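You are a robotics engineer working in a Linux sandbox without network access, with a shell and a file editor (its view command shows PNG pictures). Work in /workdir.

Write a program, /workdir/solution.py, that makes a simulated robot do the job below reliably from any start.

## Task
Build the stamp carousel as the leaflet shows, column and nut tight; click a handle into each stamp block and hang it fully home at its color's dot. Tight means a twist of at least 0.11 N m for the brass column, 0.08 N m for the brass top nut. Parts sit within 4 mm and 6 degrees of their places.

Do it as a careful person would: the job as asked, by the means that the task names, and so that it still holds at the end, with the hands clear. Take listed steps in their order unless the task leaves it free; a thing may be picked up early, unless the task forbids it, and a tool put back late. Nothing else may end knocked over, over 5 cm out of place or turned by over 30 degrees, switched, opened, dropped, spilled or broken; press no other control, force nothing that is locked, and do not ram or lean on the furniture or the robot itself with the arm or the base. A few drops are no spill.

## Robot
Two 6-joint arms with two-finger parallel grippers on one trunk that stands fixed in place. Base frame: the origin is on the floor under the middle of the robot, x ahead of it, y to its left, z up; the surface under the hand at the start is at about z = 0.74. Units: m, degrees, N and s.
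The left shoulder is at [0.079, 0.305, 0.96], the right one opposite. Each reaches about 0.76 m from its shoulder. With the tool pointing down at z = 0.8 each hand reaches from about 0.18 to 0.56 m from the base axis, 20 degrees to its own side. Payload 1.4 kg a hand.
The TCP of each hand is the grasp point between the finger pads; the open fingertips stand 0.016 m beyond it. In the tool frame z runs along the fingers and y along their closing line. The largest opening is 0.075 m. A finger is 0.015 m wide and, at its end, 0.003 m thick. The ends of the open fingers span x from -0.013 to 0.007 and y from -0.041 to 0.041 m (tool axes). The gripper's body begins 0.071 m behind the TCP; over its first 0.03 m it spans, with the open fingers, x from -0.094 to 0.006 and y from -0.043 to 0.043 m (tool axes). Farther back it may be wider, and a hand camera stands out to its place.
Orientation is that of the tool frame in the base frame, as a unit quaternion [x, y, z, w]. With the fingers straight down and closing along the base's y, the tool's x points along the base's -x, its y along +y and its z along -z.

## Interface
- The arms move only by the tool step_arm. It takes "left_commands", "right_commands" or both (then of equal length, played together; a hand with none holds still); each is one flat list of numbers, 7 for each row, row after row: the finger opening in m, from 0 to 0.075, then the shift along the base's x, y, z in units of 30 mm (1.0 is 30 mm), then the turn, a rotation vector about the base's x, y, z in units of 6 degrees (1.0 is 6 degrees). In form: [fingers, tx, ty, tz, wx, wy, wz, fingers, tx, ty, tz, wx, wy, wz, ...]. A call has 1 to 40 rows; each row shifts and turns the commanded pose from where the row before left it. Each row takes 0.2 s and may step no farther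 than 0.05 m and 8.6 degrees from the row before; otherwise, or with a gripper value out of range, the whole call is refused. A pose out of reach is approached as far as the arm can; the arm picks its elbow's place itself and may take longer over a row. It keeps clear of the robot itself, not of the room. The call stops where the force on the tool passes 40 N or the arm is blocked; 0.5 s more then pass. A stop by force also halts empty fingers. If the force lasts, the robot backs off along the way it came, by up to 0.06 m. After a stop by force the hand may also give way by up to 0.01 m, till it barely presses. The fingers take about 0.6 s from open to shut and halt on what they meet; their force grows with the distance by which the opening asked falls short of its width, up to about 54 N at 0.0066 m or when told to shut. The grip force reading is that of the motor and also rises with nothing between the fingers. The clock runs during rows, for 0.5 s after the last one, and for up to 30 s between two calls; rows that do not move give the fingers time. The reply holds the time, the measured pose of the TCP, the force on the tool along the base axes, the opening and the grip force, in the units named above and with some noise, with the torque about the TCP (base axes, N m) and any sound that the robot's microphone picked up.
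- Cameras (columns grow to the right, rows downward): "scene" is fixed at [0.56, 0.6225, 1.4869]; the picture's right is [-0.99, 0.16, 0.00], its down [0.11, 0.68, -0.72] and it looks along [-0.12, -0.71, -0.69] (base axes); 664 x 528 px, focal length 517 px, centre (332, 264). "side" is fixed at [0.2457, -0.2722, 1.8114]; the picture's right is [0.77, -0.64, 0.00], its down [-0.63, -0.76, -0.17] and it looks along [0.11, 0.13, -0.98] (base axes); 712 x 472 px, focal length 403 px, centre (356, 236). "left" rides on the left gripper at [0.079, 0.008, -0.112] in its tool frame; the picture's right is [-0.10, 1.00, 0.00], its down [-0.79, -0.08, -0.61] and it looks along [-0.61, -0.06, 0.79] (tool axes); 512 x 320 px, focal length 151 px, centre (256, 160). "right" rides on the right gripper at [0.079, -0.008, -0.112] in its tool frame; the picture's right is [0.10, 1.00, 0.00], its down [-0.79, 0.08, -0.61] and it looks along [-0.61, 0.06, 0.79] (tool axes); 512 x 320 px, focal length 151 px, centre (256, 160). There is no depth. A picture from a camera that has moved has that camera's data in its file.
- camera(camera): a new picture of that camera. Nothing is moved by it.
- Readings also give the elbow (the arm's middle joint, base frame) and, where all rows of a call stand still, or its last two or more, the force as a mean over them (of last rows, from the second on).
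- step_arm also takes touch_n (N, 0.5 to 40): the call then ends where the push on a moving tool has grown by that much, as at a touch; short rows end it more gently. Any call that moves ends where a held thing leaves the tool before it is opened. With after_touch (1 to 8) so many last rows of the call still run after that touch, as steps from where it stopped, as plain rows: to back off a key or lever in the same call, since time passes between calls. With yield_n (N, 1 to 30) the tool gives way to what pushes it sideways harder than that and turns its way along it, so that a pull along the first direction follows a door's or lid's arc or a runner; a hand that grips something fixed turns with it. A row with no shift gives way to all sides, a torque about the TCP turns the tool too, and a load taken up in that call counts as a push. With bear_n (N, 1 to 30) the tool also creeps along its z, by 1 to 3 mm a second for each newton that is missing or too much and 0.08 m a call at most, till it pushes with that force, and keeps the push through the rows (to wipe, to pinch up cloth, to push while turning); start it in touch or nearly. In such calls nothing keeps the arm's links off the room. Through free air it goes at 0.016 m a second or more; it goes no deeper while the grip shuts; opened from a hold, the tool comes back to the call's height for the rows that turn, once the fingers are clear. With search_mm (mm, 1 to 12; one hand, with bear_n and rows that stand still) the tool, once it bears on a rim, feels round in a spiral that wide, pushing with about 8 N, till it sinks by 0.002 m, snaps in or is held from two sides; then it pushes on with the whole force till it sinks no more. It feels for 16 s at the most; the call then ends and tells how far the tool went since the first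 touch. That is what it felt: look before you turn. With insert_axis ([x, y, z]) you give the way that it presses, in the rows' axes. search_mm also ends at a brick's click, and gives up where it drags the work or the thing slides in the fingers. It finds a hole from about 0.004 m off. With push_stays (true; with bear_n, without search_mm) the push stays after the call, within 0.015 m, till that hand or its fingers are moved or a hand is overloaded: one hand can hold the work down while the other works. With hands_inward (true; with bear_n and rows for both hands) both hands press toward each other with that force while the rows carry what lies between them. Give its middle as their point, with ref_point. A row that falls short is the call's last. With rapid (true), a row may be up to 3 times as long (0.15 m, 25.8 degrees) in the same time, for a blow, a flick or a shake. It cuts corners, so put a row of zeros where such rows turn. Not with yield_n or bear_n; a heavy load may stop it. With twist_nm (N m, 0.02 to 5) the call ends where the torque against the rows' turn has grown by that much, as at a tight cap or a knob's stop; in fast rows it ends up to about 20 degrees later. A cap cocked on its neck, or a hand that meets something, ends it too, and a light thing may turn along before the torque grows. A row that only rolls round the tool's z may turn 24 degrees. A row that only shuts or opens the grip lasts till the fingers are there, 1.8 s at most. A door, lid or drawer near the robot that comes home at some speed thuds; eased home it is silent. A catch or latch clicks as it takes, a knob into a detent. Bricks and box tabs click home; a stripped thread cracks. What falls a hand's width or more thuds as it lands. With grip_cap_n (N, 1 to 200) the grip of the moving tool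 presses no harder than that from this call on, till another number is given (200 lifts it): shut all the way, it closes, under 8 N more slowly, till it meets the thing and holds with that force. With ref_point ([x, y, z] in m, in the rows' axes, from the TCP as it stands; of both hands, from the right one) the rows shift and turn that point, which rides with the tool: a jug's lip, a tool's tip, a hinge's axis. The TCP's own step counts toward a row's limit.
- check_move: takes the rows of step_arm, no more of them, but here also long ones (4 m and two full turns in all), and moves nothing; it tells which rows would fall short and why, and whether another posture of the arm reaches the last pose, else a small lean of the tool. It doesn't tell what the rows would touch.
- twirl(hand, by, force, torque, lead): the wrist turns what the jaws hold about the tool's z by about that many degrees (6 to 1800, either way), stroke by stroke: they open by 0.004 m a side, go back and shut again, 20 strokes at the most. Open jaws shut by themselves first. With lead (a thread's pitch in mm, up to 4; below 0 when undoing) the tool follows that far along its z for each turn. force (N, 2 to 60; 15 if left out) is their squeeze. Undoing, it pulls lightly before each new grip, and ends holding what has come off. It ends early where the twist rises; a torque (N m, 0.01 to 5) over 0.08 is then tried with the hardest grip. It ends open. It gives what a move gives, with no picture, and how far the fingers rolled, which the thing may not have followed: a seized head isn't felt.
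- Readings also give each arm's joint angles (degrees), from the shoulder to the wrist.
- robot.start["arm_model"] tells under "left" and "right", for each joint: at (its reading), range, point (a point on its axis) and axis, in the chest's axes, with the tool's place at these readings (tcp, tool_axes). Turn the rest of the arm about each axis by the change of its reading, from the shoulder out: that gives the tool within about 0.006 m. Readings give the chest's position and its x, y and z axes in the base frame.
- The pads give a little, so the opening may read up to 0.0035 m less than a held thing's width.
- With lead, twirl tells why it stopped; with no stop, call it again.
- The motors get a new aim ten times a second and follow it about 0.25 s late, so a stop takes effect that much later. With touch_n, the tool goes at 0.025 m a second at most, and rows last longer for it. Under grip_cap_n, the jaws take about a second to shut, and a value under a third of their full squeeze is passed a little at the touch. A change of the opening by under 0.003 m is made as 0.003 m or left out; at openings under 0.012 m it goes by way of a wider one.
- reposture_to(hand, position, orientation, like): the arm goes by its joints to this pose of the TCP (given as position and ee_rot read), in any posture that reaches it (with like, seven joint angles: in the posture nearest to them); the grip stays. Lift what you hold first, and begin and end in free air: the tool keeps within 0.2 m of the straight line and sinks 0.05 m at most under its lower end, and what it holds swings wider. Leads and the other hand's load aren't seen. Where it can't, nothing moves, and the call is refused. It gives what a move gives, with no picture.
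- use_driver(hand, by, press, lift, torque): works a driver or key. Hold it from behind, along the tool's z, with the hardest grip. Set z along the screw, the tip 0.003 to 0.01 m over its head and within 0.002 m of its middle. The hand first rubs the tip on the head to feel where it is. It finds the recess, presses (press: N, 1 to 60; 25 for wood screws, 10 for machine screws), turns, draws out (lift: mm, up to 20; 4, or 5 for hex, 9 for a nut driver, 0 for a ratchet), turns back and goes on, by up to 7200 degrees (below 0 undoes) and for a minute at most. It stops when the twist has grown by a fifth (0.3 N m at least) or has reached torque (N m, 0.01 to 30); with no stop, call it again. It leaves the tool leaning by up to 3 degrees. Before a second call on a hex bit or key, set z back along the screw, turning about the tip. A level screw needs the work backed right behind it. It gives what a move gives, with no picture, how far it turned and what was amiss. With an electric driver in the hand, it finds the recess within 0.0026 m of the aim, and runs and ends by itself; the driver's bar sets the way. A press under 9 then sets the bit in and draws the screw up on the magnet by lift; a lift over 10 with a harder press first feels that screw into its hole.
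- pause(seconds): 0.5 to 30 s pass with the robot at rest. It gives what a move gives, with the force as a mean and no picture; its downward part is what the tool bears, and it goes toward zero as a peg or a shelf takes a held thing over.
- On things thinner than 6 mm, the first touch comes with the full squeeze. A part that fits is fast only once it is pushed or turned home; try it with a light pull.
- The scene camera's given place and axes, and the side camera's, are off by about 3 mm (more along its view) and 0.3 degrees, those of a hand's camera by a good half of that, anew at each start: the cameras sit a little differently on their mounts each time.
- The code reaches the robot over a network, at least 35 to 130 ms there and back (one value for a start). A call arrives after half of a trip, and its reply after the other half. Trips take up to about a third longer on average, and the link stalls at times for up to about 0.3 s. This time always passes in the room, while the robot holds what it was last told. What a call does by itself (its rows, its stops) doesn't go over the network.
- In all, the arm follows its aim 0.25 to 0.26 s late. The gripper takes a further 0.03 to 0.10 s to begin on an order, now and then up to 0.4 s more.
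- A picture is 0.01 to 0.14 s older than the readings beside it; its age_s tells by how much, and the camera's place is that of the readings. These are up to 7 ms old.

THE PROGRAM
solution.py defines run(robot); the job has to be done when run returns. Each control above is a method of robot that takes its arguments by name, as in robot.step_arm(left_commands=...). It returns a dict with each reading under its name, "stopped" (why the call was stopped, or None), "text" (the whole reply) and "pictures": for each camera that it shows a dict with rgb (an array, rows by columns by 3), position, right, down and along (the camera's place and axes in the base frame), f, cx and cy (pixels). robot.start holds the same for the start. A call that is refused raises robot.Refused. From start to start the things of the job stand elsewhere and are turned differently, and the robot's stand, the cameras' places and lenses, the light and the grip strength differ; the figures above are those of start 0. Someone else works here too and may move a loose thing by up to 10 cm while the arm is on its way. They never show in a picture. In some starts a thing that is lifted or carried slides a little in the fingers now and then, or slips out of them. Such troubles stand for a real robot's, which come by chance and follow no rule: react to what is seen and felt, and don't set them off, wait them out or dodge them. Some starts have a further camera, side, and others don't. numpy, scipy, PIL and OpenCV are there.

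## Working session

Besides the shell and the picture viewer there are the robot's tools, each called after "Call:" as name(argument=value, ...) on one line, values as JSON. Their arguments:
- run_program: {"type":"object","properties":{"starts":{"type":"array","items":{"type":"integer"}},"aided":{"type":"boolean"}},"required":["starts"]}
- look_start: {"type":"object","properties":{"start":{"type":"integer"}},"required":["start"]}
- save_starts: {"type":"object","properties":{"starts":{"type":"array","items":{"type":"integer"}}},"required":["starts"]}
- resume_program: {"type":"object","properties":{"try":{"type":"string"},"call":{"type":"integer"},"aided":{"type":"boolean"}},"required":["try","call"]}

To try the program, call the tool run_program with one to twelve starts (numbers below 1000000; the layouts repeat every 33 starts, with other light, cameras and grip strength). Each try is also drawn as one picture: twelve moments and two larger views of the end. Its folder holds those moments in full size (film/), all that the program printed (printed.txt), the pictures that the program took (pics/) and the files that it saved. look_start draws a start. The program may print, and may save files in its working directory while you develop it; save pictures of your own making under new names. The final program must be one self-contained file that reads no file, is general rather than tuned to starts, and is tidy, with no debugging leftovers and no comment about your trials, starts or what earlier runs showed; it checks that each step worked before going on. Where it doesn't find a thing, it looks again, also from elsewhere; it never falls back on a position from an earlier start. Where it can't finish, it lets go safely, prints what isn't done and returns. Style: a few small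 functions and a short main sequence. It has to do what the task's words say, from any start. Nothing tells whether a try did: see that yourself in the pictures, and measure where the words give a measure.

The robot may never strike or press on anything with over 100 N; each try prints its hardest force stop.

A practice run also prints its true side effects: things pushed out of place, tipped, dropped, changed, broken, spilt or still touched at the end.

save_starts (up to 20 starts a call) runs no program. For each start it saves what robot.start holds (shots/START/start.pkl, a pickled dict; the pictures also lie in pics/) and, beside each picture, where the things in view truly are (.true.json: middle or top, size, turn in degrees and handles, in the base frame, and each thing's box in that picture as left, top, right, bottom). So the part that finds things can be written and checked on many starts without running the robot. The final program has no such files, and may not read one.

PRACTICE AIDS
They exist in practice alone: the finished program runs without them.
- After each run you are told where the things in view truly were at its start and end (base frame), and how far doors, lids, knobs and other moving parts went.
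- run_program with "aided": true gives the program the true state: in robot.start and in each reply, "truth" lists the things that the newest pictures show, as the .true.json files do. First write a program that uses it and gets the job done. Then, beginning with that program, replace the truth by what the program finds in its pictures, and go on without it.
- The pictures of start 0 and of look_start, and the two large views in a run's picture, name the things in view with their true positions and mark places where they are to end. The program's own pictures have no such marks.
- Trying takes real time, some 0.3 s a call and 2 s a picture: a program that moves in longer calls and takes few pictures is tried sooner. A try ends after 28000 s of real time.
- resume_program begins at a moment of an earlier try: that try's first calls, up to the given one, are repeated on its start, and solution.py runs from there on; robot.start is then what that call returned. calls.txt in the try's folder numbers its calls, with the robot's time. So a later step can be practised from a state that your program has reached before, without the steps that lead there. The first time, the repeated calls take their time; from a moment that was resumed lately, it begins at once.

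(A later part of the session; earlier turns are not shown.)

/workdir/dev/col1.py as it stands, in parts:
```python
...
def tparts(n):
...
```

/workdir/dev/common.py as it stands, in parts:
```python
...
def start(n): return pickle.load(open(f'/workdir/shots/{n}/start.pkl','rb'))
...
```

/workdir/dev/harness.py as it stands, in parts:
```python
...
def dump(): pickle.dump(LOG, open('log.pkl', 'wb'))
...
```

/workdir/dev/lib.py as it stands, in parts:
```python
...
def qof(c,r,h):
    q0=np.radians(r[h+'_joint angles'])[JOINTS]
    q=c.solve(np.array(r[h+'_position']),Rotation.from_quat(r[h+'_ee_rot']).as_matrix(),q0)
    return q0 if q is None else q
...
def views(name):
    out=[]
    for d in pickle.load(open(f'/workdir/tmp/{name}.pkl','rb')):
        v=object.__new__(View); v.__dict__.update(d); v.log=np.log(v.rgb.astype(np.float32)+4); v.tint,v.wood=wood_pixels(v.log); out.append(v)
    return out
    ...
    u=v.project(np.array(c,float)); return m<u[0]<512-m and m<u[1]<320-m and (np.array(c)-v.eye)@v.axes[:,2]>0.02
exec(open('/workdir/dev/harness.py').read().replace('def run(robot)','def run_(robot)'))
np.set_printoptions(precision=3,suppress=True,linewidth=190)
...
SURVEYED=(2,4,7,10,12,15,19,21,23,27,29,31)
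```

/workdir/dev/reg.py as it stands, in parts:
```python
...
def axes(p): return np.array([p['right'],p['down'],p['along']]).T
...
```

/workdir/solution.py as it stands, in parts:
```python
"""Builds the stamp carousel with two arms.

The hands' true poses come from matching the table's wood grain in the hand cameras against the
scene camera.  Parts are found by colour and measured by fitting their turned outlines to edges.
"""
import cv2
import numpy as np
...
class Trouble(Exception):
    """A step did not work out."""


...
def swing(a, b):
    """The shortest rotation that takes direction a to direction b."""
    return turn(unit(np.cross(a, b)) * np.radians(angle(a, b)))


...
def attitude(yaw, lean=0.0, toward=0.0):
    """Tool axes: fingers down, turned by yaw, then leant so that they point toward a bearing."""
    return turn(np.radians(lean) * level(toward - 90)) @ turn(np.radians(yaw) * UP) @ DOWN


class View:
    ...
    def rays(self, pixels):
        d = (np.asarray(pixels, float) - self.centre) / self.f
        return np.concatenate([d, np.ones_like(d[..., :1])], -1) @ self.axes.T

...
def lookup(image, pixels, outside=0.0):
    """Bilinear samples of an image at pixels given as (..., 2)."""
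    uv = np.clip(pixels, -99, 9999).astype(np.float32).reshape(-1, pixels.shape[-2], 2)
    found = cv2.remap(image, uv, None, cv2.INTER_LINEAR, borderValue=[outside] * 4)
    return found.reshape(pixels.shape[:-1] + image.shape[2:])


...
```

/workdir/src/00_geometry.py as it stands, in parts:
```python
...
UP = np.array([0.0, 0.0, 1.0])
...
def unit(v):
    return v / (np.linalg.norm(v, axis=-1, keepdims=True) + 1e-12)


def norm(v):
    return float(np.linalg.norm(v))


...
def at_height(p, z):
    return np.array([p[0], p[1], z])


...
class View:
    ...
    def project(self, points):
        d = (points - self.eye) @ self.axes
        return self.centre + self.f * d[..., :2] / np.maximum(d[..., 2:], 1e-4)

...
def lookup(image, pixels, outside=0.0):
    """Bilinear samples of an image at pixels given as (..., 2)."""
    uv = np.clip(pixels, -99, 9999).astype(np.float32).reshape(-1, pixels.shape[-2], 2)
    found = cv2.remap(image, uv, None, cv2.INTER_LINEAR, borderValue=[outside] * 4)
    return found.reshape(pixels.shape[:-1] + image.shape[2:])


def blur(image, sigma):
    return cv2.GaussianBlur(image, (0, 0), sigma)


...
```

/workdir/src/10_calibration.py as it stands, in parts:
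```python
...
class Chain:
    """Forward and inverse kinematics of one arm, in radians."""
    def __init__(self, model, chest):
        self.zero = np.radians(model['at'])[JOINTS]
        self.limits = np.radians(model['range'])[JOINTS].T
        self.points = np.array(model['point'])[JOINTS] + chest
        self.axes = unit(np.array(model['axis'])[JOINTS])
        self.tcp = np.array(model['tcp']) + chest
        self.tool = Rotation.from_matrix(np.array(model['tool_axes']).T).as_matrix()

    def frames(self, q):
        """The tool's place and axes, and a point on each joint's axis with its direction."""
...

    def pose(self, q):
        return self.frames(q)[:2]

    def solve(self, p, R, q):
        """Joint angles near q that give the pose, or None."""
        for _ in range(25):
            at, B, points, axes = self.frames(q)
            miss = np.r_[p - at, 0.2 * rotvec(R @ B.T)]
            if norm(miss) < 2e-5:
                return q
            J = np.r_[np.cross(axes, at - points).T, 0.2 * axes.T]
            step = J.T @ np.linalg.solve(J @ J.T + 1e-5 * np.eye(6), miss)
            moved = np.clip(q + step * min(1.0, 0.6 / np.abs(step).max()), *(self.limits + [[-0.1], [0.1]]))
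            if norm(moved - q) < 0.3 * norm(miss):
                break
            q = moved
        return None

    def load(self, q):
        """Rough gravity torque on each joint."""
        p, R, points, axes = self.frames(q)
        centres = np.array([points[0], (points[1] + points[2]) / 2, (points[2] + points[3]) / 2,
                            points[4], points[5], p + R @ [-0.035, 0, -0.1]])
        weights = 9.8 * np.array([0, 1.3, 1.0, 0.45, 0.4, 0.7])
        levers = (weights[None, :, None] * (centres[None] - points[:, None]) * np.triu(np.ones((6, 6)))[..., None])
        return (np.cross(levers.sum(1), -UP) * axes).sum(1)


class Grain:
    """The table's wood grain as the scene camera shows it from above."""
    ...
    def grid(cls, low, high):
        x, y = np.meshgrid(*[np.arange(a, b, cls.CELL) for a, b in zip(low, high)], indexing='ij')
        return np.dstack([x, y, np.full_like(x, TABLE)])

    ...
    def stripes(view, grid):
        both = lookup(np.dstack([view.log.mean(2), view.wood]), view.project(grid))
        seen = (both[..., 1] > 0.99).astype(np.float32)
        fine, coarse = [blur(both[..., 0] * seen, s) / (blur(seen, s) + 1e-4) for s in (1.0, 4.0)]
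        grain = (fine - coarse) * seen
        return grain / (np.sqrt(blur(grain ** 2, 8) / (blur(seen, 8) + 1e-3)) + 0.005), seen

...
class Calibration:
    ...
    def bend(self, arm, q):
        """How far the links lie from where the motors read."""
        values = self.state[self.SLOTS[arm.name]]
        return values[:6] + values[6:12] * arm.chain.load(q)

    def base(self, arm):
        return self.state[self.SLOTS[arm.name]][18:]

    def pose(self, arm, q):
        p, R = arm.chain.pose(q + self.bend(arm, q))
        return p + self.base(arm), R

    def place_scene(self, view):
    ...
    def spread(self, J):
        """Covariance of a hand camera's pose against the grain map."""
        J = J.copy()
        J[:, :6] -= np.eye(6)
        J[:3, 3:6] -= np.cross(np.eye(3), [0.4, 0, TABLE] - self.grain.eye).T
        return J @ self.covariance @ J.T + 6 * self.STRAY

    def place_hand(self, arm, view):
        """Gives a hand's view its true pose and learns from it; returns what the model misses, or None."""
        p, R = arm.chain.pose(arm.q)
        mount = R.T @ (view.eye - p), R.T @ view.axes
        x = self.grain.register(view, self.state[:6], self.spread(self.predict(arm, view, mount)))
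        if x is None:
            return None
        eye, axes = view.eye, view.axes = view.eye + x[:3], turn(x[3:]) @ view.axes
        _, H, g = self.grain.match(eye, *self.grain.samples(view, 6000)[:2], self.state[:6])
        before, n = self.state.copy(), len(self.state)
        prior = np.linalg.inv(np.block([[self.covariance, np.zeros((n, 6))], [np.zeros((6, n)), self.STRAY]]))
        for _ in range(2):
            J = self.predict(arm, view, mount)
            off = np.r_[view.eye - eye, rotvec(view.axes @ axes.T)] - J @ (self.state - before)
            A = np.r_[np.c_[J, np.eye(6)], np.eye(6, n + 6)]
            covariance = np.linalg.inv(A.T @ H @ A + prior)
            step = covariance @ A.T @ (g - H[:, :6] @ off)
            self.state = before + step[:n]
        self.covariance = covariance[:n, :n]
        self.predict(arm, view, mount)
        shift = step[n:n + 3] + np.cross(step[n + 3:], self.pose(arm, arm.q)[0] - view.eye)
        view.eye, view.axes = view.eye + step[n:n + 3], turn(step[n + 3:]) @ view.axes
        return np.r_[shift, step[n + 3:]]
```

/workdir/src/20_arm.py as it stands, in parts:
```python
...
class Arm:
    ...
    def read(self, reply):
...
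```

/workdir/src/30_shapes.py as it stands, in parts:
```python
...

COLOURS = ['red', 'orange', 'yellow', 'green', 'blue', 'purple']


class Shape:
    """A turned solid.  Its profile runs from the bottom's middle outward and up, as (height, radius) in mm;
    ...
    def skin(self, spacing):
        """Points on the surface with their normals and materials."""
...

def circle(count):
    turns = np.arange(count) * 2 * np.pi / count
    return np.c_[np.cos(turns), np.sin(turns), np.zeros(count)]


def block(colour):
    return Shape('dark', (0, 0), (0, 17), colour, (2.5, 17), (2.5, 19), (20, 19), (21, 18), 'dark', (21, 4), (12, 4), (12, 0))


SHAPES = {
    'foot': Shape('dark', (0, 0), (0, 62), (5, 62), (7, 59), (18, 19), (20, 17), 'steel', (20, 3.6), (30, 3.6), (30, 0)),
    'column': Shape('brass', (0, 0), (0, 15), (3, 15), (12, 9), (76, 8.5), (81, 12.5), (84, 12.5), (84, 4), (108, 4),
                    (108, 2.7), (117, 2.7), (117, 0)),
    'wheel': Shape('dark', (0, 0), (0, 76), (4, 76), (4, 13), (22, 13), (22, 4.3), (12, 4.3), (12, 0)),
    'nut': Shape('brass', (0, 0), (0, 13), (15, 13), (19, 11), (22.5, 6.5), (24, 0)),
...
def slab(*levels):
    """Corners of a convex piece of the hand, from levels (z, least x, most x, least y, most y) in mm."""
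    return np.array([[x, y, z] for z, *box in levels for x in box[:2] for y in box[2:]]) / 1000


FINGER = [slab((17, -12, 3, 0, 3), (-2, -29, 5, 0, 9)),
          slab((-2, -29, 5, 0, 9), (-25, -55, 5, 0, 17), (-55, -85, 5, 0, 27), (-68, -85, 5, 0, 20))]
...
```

View /workdir/tmp/a.png

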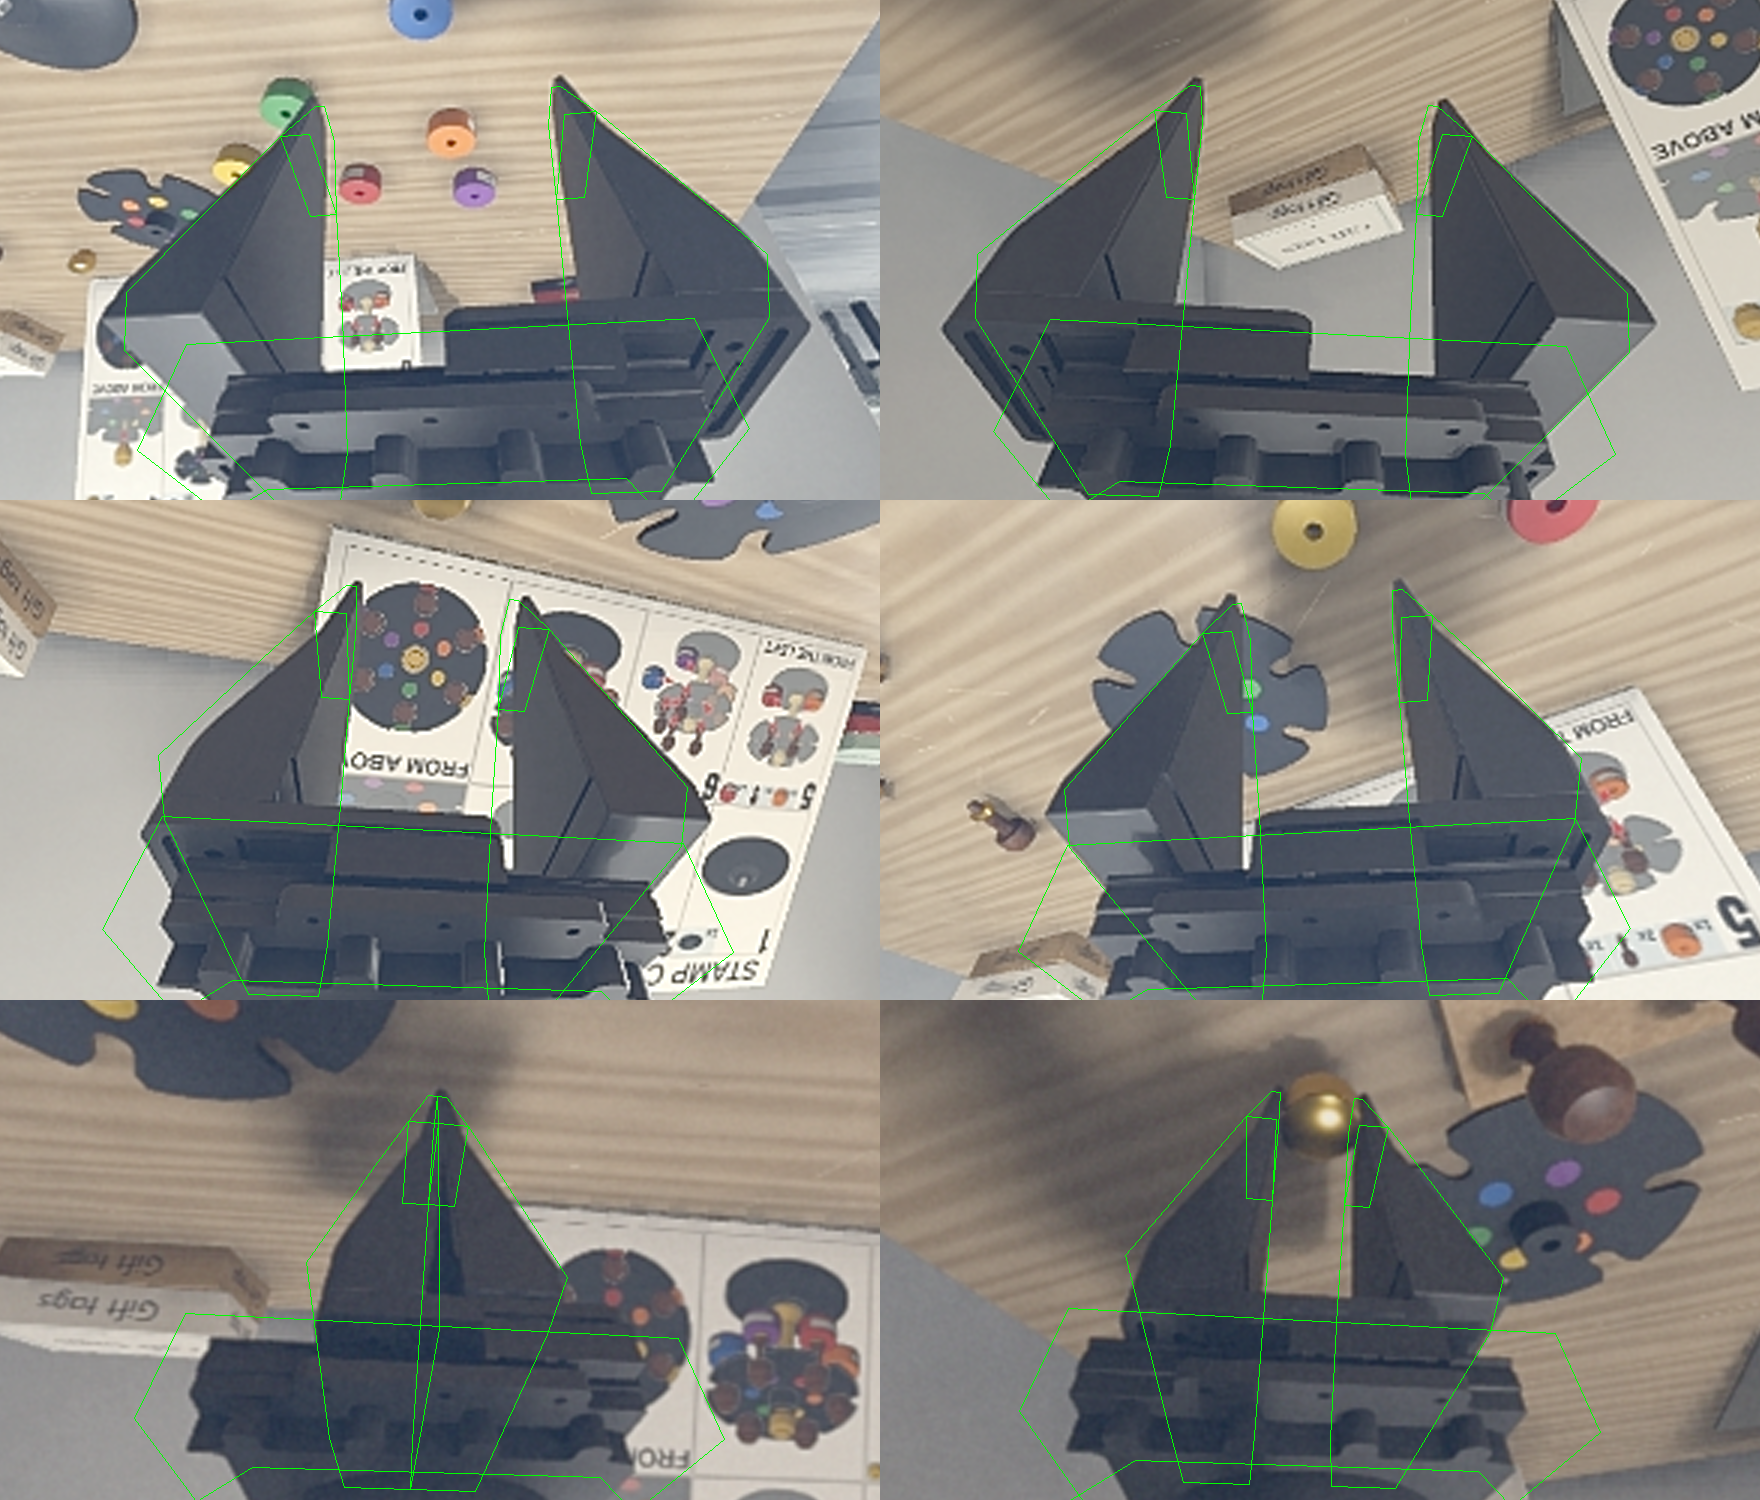

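```bash
cd /workdir && python - <<'E'
s=open('src/30_shapes.py').read()
i=s.index("FINGER = [")
s=s[:i]+'''FINGER = [slab((17.5, -12, 4, 0, 3), (-2, -29, 5, 0, 9)),
          slab((-2, -29, 5, 0, 9), (-25, -55, 5, 0, 17), (-55, -85, 5, 0, 26), (-66, -85, 6, 0, 29))]
BODY = [slab((-61, -94, 6, -43, 43), (-85, -94, 6, -43, 43)),
        slab((-85, -75, -13, -31, 31), (-200, -75, -13, -31, 31))]
CAMERA = slab((-108, 73, 97, -23, 23), (-132, 73, 97, -23, 23))


def hand_pieces(opening):
    """The convex pieces of a hand in its tool axes."""
    return [(piece + [0, opening / 2, 0]) * [1, side, 1] for piece in FINGER for side in (1, -1)] + BODY
'''
open('src/30_shapes.py','w').write(s)
E
cat > dev/col3.py <<'E'
from col1 import *
def sil(v,k,o,R,grow):
    m=np.zeros(v.rgb.shape[:2],np.uint8); C=SHAPES[k].corners
    if ((o-v.eye)@v.axes[:,2])<0.08: return m
    rings=[v.project(o+(circle(24)*(r+grow)+UP*(s+grow*np.sign(s-SHAPES[k].height/2)))@R.T) for s,r in C]
    for a,b in zip(rings,rings[1:]): cv2.fillConvexPoly(m,cv2.convexHull(np.int32(np.round(np.r_[a,b]*8))),1,8,3)
    return m
data={}; rng=np.random.default_rng(0)
def add(k,d,n=150):
    if len(d): data.setdefault(k,[]).append(d[rng.permutation(len(d))[:n]])
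for n in SURVEYED:
    vs=views(f's{n}'); P=tparts(n)
    for v in vs:
        w=v.log[v.wood>0]; l=w.mean(1); ref=np.median(w[l>np.median(l)],axis=0)
        f=blur(v.log,0.6)-ref; F=np.dstack([f[...,0]-f[...,1],f[...,1]-f[...,2],f.mean(2)])
        hid=np.zeros(v.rgb.shape[:2],np.uint8)
        if v.hand!='scene':
            for pc in hand_pieces(v.width): cv2.fillConvexPoly(hid,cv2.convexHull(np.int32(np.clip(v.project(v.tool[0]+pc@v.tool[1].T),-3000,3000))),1)
            hid=cv2.dilate(hid,np.ones((7,7)))
        big_=[sil(v,k,o,R,0.003) for k,o,R,t in P]; tot=sum(big_)
        for (k,o,R,t),b in zip(P,big_):
            if norm(o-v.eye)>0.5 and v.hand!='scene': continue
            ok=((tot-b==0)&(hid==0)&(sil(v,k,o,R,-0.003)>0)).astype(np.float32)
            pts,nr,m=SHAPES[k].skin(0.003 if k not in('foot','wheel') else 0.008); loc=pts; pts=o+pts@R.T; nr=nr@R.T
            cs=(unit(v.eye-pts)*nr).sum(1); u=v.project(pts); good=(cs>0.2)&(lookup(ok,u)>0.9)&(rng.random(len(cs))<cs); rr=np.hypot(loc[:,0],loc[:,1])
            if k=='handle': good&=loc[:,2]>0.038
            if k=='column': good&=loc[:,2]<0.08
            if k=='wheel': good&=abs(rr-0.045)<0.004
            if k in COLOURS: good&=(m==k)&(rr>0.009)&((loc[:,2]>0.0195)|(rng.random(len(cs))<0.4))
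            add({'foot':'dark','wheel':'dark','column':'brass','nut':'brass','handle':'walnut'}.get(k,k),lookup(F,u)[good])
            if k=='handle' and t['centre'][2]>0.772:
                u=v.project(at_height(o,0.755)+np.vstack([circle(30)*r for r in (0.008,0.012,0.016)])); add('cork',lookup(F,u)[lookup(np.float32((tot==0)&(hid==0)),u)>0.99])
        x0=min(o[0] for k,o,R,t in P); H=np.array([o for k,o,R,t in P if k=='handle']); B=np.array([o for k,o,R,t in P if k in COLOURS or k=='foot'])
        X=Grain.grid([x0,-0.4],[0.62,0.4])[::2,::2].reshape(-1,3); X=X[(np.linalg.norm(X[:,None]-B,axis=-1).min(1)<0.09)&(np.linalg.norm(X[:,None]-H,axis=-1).min(1)>0.13)]; u=v.project(X); d=lookup(F,u)[lookup(np.float32((tot==0)&(hid==0)),u)>0.99]
        if v.hand!='scene': add('wood',d[d[:,2]<-0.25],200); add('wood',d,200)
data={k:np.vstack(d) for k,d in data.items()}; pickle.dump(data,open('../tmp/col.pkl','wb'))
for k,d in data.items():
    print(k,len(d)); e=np.array([-1.4,-1.0,-0.7,-0.4,-0.15,0.1,0.35,0.9])
    for a,b in zip(e,e[1:]):
        x=d[(d[:,2]>a)&(d[:,2]<=b)]
        if len(x)>0.008*len(d): m=np.median(x,0); s=1.48*np.median(abs(x-m),0); q=x[(abs(x-m)<3*s).all(1)]; print('   l%5.2f a%5.2f b%5.2f  s %.3f %.3f  corr %.1f  %d%%'%(m[2],m[0],m[1],s[0],s[1],np.corrcoef(q[:,0],q[:,1])[0,1],100*len(x)/len(d)))
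E
cd dev && python col3.py
```

```text
dark 17073
   l-1.12 a-0.28 b-0.41  s 0.043 0.045  corr 0.8  11%
   l-0.80 a-0.22 b-0.32  s 0.025 0.027  corr 0.7  42%
   l-0.61 a-0.18 b-0.27  s 0.022 0.029  corr 0.7  31%
   l-0.28 a-0.15 b-0.22  s 0.018 0.024  corr 0.7  9%
   l-0.07 a-0.14 b-0.19  s 0.015 0.019  corr 0.6  4%
red 5369
   l-1.05 a 0.43 b-0.38  s 0.101 0.078  corr 0.4  0%
   l-0.82 a 0.56 b-0.30  s 0.087 0.048  corr -0.1  15%
   l-0.52 a 0.58 b-0.22  s 0.095 0.040  corr -0.5  24%
   l-0.31 a 0.63 b-0.20  s 0.075 0.016  corr -0.3  53%
   l-0.06 a 0.37 b-0.17  s 0.094 0.018  corr -0.4  6%
orange 4298
   l-0.74 a 0.35 b-0.02  s 0.054 0.077  corr 0.8  5%
   l-0.56 a 0.39 b 0.12  s 0.042 0.100  corr 0.6  25%
   l-0.26 a 0.36 b 0.21  s 0.037 0.072  corr 0.6  24%
   l-0.08 a 0.33 b 0.22  s 0.043 0.091  corr 0.8  42%
   l 0.12 a 0.22 b 0.07  s 0.024 0.012  corr 0.3  2%
yellow 6486
   l-0.75 a 0.06 b 0.14  s 0.056 0.172  corr 0.9  4%
   l-0.53 a 0.07 b 0.33  s 0.035 0.124  corr 0.6  26%
   l-0.29 a 0.06 b 0.43  s 0.016 0.078  corr 0.5  16%
   l 0.01 a 0.05 b 0.54  s 0.011 0.087  corr 0.3  49%
   l 0.13 a 0.04 b 0.38  s 0.020 0.083  corr 0.6  2%
green 6554
   l-1.04 a-0.48 b-0.05  s 0.082 0.074  corr -0.2  2%
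   l-0.85 a-0.53 b 0.06  s 0.078 0.079  corr -0.5  16%
   l-0.53 a-0.54 b 0.13  s 0.063 0.048  corr -0.2  19%
   l-0.26 a-0.57 b 0.20  s 0.056 0.041  corr -0.8  55%
   l-0.10 a-0.45 b 0.13  s 0.060 0.035  corr -0.7  6%
blue 4891
   l-1.06 a-0.40 b-0.56  s 0.091 0.059  corr 0.9  1%
   l-0.84 a-0.43 b-0.58  s 0.070 0.047  corr 0.9  14%
   l-0.55 a-0.44 b-0.58  s 0.061 0.044  corr 0.9  22%
   l-0.27 a-0.46 b-0.57  s 0.066 0.040  corr 0.9  50%
   l-0.09 a-0.34 b-0.48  s 0.049 0.043  corr 0.9  9%
   l 0.15 a-0.03 b-0.07  s 0.007 0.021  corr 0.8  1%
purple 4237
   l-0.79 a 0.14 b-0.63  s 0.035 0.065  corr -0.5  12%
   l-0.52 a 0.15 b-0.61  s 0.049 0.090  corr -0.9  18%
   l-0.23 a 0.19 b-0.66  s 0.037 0.056  corr -0.9  51%
   l-0.10 a 0.11 b-0.53  s 0.059 0.093  corr -1.0  16%
brass 17346
   l-1.07 a 0.06 b-0.17  s 0.225 0.219  corr 0.9  2%
   l-0.77 a 0.11 b 0.13  s 0.057 0.128  corr 0.5  13%
   l-0.57 a 0.11 b 0.24  s 0.051 0.088  corr 0.2  50%
   l-0.30 a 0.07 b 0.31  s 0.021 0.071  corr 0.3  17%
   l-0.03 a 0.03 b 0.26  s 0.032 0.106  corr 0.6  8%
   l 0.22 a-0.03 b 0.12  s 0.029 0.098  corr 0.7  6%
   l 0.40 a-0.07 b 0.04  s 0.030 0.062  corr 0.4  1%
walnut 17391
   l-1.09 a 0.02 b-0.31  s 0.082 0.070  corr 0.7  17%
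   l-0.85 a 0.09 b-0.20  s 0.062 0.063  corr 0.5  34%
   l-0.57 a 0.10 b-0.13  s 0.050 0.039  corr -0.1  29%
   l-0.29 a 0.02 b-0.09  s 0.044 0.078  corr -0.1  12%
   l-0.08 a 0.00 b-0.01  s 0.021 0.038  corr 0.8  5%
cork 1514
   l-1.12 a-0.19 b-0.36  s 0.149 0.129  corr 1.0  2%
   l-0.80 a 0.02 b-0.09  s 0.016 0.037  corr 0.8  6%
   l-0.52 a 0.04 b-0.02  s 0.019 0.028  corr 0.7  21%
   l-0.27 a 0.06 b 0.04  s 0.012 0.028  corr 0.7  23%
   l-0.05 a 0.06 b 0.08  s 0.013 0.027  corr 0.7  46%
wood 47735
   l-0.77 a-0.05 b-0.16  s 0.022 0.034  corr 0.7  3%
   l-0.54 a-0.02 b-0.08  s 0.021 0.028  corr 0.6  19%
   l-0.30 a-0.01 b-0.04  s 0.016 0.025  corr 0.8  14%
   l-0.02 a 0.00 b 0.00  s 0.011 0.015  corr 0.6  56%
   l 0.15 a-0.02 b-0.04  s 0.014 0.026  corr 0.8  5%
```

```bash
cd /workdir && mkdir -p old && cp -r src old/src1 && cp dev/harness.py old/ && cat > src/00_geometry.py <<'E'
"""Builds the stamp carousel with two arms.

The hands' true poses come from matching the table's wood grain in the hand cameras against the
scene camera.  Parts are found by colour and measured by fitting their turned outlines to edges.
Poses are 4 x 4 matrices; a part's z runs up its axis from its bottom.
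"""
import cv2
import numpy as np
from scipy.spatial import ConvexHull
from scipy.spatial.transform import Rotation

TABLE = 0.74
UP = np.array([0.0, 0.0, 1.0])
DOWN = np.diag([-1.0, 1.0, -1.0])
OPEN = 0.075
RANDOM = np.random.default_rng(0)


class Trouble(Exception):
    """A step did not work out."""


# ---------------------------------------------------------------- geometry

def unit(v):
    return v / (np.linalg.norm(v, axis=-1, keepdims=True) + 1e-12)


def norm(v):
    return np.linalg.norm(v, axis=-1)


def turn(rotvec):
    return Rotation.from_rotvec(rotvec).as_matrix()


def rotvec(matrix):
    return Rotation.from_matrix(matrix[..., :3, :3]).as_rotvec()


def level(degrees):
    """Horizontal unit vectors with these bearings."""
    radians = np.radians(degrees)
    return np.stack([np.cos(radians), np.sin(radians), 0 * radians], -1)


def circle(count):
    return level(np.arange(count) * 360 / count)


def bearing(v):
    return np.degrees(np.arctan2(v[..., 1], v[..., 0]))


def angle(a, b):
    return np.degrees(np.arccos(np.clip((unit(a) * unit(b)).sum(-1), -1, 1)))


def swing(a, b):
    """The shortest rotation that takes direction a to direction b."""
    return turn(unit(np.cross(a, b + 1e-9)) * np.radians(angle(a, b))[..., None])


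def attitude(yaw, lean=0.0, toward=0.0):
    """Tool axes: fingers down, turned by yaw, then leant so that they point toward a bearing."""
    return turn(np.radians(lean) * level(toward - 90)) @ turn(np.radians(yaw) * UP) @ DOWN


def frame(place=(0, 0, 0), axes=np.eye(3)):
    pose = np.zeros(np.broadcast_shapes(np.shape(place)[:-1], axes.shape[:-2]) + (4, 4))
    pose[..., :3, :3], pose[..., :3, 3], pose[..., 3, 3] = axes, place, 1
    return pose


def spot(pose, height=0.0):
    """The point at a height along a pose's z."""
    return pose[..., :3, 3] + height * axis(pose)


def axis(pose):
    return pose[..., :3, 2]


def spin(degrees):
    """Turns about z."""
    return frame(axes=turn(np.multiply.outer(np.radians(degrees), UP)))


def inverse(pose):
    return np.linalg.inv(pose)


def carry(pose, points):
    """Points given in a pose's axes, as seen from outside."""
    return points @ np.swapaxes(pose[..., :3, :3], -1, -2) + pose[..., None, :3, 3]


def nudged(pose, change, pivot=0.0):
    """A pose shifted by change[:3] and turned by change[3:] about a point of its axis."""
    axes = turn(change[..., 3:]) @ pose[..., :3, :3]
    return frame(spot(pose, pivot) + change[..., :3] - pivot * axes[..., 2], axes)


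def difference(goal, pose):
    """The change that takes a pose to the goal."""
    return np.concatenate([spot(goal) - spot(pose), rotvec(goal @ inverse(pose))], -1)


def at_height(p, z):
    return p * [1, 1, 0] + UP * z


# ---------------------------------------------------------------- pictures

COLOURS = ['red', 'orange', 'yellow', 'green', 'blue', 'purple']

# Log ratios to the table's wood: spread of red/green and green/blue, then (brightness, red/green, green/blue)
# from shade to glare.
PALETTE = {
    'wood': [(.02, .03), (-1.1, -.13, -.27), (-.77, -.05, -.16), (-.54, -.02, -.08), (-.1, 0, 0), (.3, -.04, -.07)],
    'cork': [(.02, .03), (-.8, .02, -.09), (-.5, .04, -.02), (-.05, .06, .08), (.2, .04, .06)],
    'dark': [(.04, .045), (-1.4, -.32, -.46), (-.7, -.2, -.29), (0, -.14, -.18)],
    'walnut': [(.055, .05), (-1.3, -.02, -.35), (-.85, .09, -.2), (-.55, .1, -.13), (-.25, .03, -.14)],
    'brass': [(.045, .09), (-.9, .09, .06), (-.57, .11, .24), (-.2, .06, .31), (.2, -.02, .16), (.45, -.07, .04)],
    'red': [(.1, .05), (-1.0, .47, -.36), (-.55, .58, -.22), (-.3, .63, -.2), (0, .33, -.17)],
    'orange': [(.06, .1), (-.8, .35, -.03), (-.55, .39, .13), (-.1, .34, .24), (.15, .22, .07)],
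    'yellow': [(.03, .1), (-.75, .05, .25), (-.3, .06, .45), (0, .05, .54), (.2, .03, .36)],
    'green': [(.08, .06), (-1.05, -.48, -.05), (-.55, -.54, .13), (-.25, -.57, .2), (0, -.36, .08)],
    'blue': [(.06, .05), (-1.05, -.44, -.6), (-.27, -.47, -.58), (0, -.3, -.44)],
    'purple': [(.06, .08), (-.9, .12, -.63), (-.23, .19, -.66), (0, .07, -.45)]}


class View:
    """A picture with the pose of its camera, and each material's share in each pixel."""

    def __init__(self, picture):
        self.eye = np.array(picture['position'], float)
        self.axes = turn(rotvec(np.array([picture['right'], picture['down'], picture['along']], float).T))
        self.f = picture['f']
        self.centre = np.array([picture['cx'], picture['cy']]) - 0.5
        log = np.log(picture['rgb'].astype(np.float32) + 4)
        self.tones = np.dstack([log[..., :2] - log[..., 1:], log.mean(2)])
        self.wood = wood_pixels(self.tones)
        self.shares = material_shares(self.tones, self.wood)
        self.clear = np.ones(log.shape[:2], np.float32)

    def project(self, points):
        d = (points - self.eye) @ self.axes
        return self.centre + self.f * d[..., :2] / np.maximum(d[..., 2:], 1e-4)

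    def cover(self, mask, corners):
        """Zeroes a mask where a convex solid shows."""
        if ((corners - self.eye) @ self.axes[:, 2]).min() > 0.01:
            cv2.fillConvexPoly(mask, cv2.convexHull(np.int32(self.project(corners) * 8)), 0, shift=3)

    def share(self, material, pixels):
        return lookup(self.shares[material], pixels) / 255


def hit(eye, rays, z=TABLE):
    return eye + rays * (z - eye[..., 2:]) / np.minimum(rays[..., 2:], -1e-6)


def lookup(image, pixels, outside=0.0):
    """Bilinear samples of an image at pixels given as (..., 2)."""
    flat = np.clip(pixels, -99, 9999).astype(np.float32).reshape(-1, 2)
    padded = np.concatenate([flat, np.zeros((256 - len(flat) % 256, 2), np.float32)]).reshape(-1, 256, 2)
    found = cv2.remap(image, padded, None, cv2.INTER_LINEAR, borderValue=[outside] * 4)
    return found.reshape((-1,) + image.shape[2:])[:len(flat)].reshape(pixels.shape[:-1] + image.shape[2:])


def blur(image, sigma):
    return cv2.GaussianBlur(image, (0, 0), sigma)


def wood_pixels(tones):
    """The mask of bare table, known by the picture's main brownish tint."""
    tint = blur(tones[..., :2], 0.8)
    likely = (tint[..., 0] > 0.04) & (tint[..., 0] < 0.32) & (tint[..., 1] > 0.08) & (tint[..., 1] < 0.5)
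    middle = np.median(tint[likely], axis=0) if likely.any() else np.array([0.14, 0.18])
    near = np.all(np.abs(tint - middle) < [0.07, 0.13], axis=-1).astype(np.uint8)
    return cv2.erode(cv2.medianBlur(near, 3), np.ones((5, 5)))


def material_shares(tones, wood):
    lit = tones[wood > 0] if wood.any() else tones.reshape(-1, 3)
    lit = np.median(lit[lit[:, 2] >= np.median(lit[:, 2])], axis=0)
    red, green, bright = np.moveaxis(blur(tones, 0.6) - lit, -1, 0)
    odds = {}
    for material, (spread, *nodes) in PALETTE.items():
        levels, reds, greens = np.array(nodes).T
        miss = (((red - np.interp(bright, levels, reds)) / spread[0]) ** 2
                + ((green - np.interp(bright, levels, greens)) / spread[1]) ** 2
                + ((bright - np.clip(bright, levels[0], levels[-1])) / 0.15) ** 2)
        odds[material] = np.float32((1 + miss / 8) ** -5 / np.prod(spread))
    total = sum(odds.values()) + 1.0
    return {material: np.uint8(255 * value / total) for material, value in odds.items()}
E
python - <<'E'
s=open('/workdir/src/10_calibration.py').read()
i=s.index("    def pose(self, q):"); j=s.index("    def load(self, q):")
s=s[:i]+'''    def pose(self, q):
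        return frame(*self.frames(q)[:2])

    def solve(self, tool):
        """The joint angles for tool poses; nan where they are out of reach."""
        x, y, z = np.moveaxis(tool[..., :3, :3], -1, 0)
        wrist = spot(tool) - tool[..., :3, :3] @ self.lever - self.root
        outward = level(bearing(wrist))
        pitch = np.arctan2(-z[..., 2], (z * outward).sum(-1))
        far = norm(wrist[..., :2]) - self.shoulder - self.link * np.cos(pitch)
        high = wrist[..., 2] + self.link * np.sin(pitch)
        span, upper, fore = np.hypot(far, high), self.upper, norm(self.fore)
        with np.errstate(invalid='ignore'):
            lift = np.pi / 2 - np.arctan2(high, far) - np.arccos((upper ** 2 + span ** 2 - fore ** 2) / (2 * upper * span))
            elbow = np.arccos((span ** 2 - upper ** 2 - fore ** 2) / (2 * upper * fore)) + np.arctan2(*self.fore[::-2])
        over = np.sin(pitch)[..., None] * outward + np.cos(pitch)[..., None] * UP
        aside = np.arcsin(np.clip((np.cross(z, UP) * outward).sum(-1), -1, 1))
        roll = np.arctan2((y * over).sum(-1), -(x * over).sum(-1))
        return np.stack([self.mirror * np.radians(bearing(wrist)), lift, elbow, pitch - lift - elbow + np.pi / 2,
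                         np.pi / 2 - self.mirror * aside, self.mirror * roll], -1)

'''+s[j:]
s=s.replace('''        self.tool = Rotation.from_matrix(np.array(model['tool_axes']).T).as_matrix()
''','''        self.tool = turn(rotvec(np.array(model['tool_axes']).T))
        tcp, tool, points, axes = self.frames(np.radians([0, 0, 90, 0, 90, 0]))
        wrist = at_height(points[4], points[3, 2])
        self.root, self.mirror = at_height(points[0], points[1, 2]), np.sign(axes[0, 2])
        self.shoulder, self.upper = norm(points[1] - self.root), norm(points[2] - points[1])
        self.fore, self.link, self.lever = points[3] - points[2], norm(wrist - points[3]), (tcp - wrist) @ tool
''')
s=s.replace("both = lookup(np.dstack([view.log.mean(2), view.wood]), view.project(grid))","both = lookup(np.dstack([view.tones[..., 2], view.wood]), view.project(grid))")
s=s.replace('''        p, R = arm.chain.pose(q + self.bend(arm, q))
        return p + self.base(arm), R
''','''        return frame(self.base(arm)) @ arm.chain.pose(q + self.bend(arm, q))

    def freeze(self):
        """Fixes the scene camera's error, and with it the frame that parts are measured in."""
        known = np.linalg.solve(self.covariance[:6, :6] + 1e-12 * np.eye(6), self.covariance[:6])
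        self.covariance = self.covariance - self.covariance[:, :6] @ known
''')
s=s.replace("        p, R = arm.chain.pose(arm.q)\n        mount","        p, R = arm.chain.frames(arm.q)[:2]\n        mount")
s=s.replace("self.pose(arm, arm.q)[0] - view.eye","spot(self.pose(arm, arm.q)) - view.eye")
open('/workdir/src/10_calibration.py','w').write(s)
s=open('/workdir/src/30_shapes.py').read()
s=s.replace("COLOURS = ['red', 'orange', 'yellow', 'green', 'blue', 'purple']\n\n\n","")
i=s.index("def circle(count)"); j=s.index("def block(colour)"); s=s[:i]+s[j:]
open('/workdir/src/30_shapes.py','w').write(s)
E
cat > dev/t1.py <<'E'
from lib import *
s=start(0)
for h in ('left','right'):
    c=Chain(s['arm_model'][h],np.array(s['chest position'])); Q=np.radians(np.random.uniform([-60,-20,40,-60,20,-110],[60,60,130,60,160,110],(200,6)))
    T=np.array([c.pose(q) for q in Q]); e=np.degrees(c.solve(T)-Q); print(np.nanmedian(abs(e),0),(abs(e).max(1)>0.5).sum(), c.lever)
E
cd dev && sed -i "s#exec(open('/workdir/dev/harness.py').read().replace('def run(robot)','def run_(robot)'))#exec(open('/workdir/dev/harness.py').read().replace('def run(robot)','def run_(robot)').replace('def frame(','def frame_('))#" lib.py && python t1.py
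```

```text
[0.008 0.009 0.018 0.01  0.004 0.006] 0 [0.044 0.    0.166]
[0.002 0.003 0.004 0.005 0.005 0.009] 0 [ 0.044 -0.     0.166]
```

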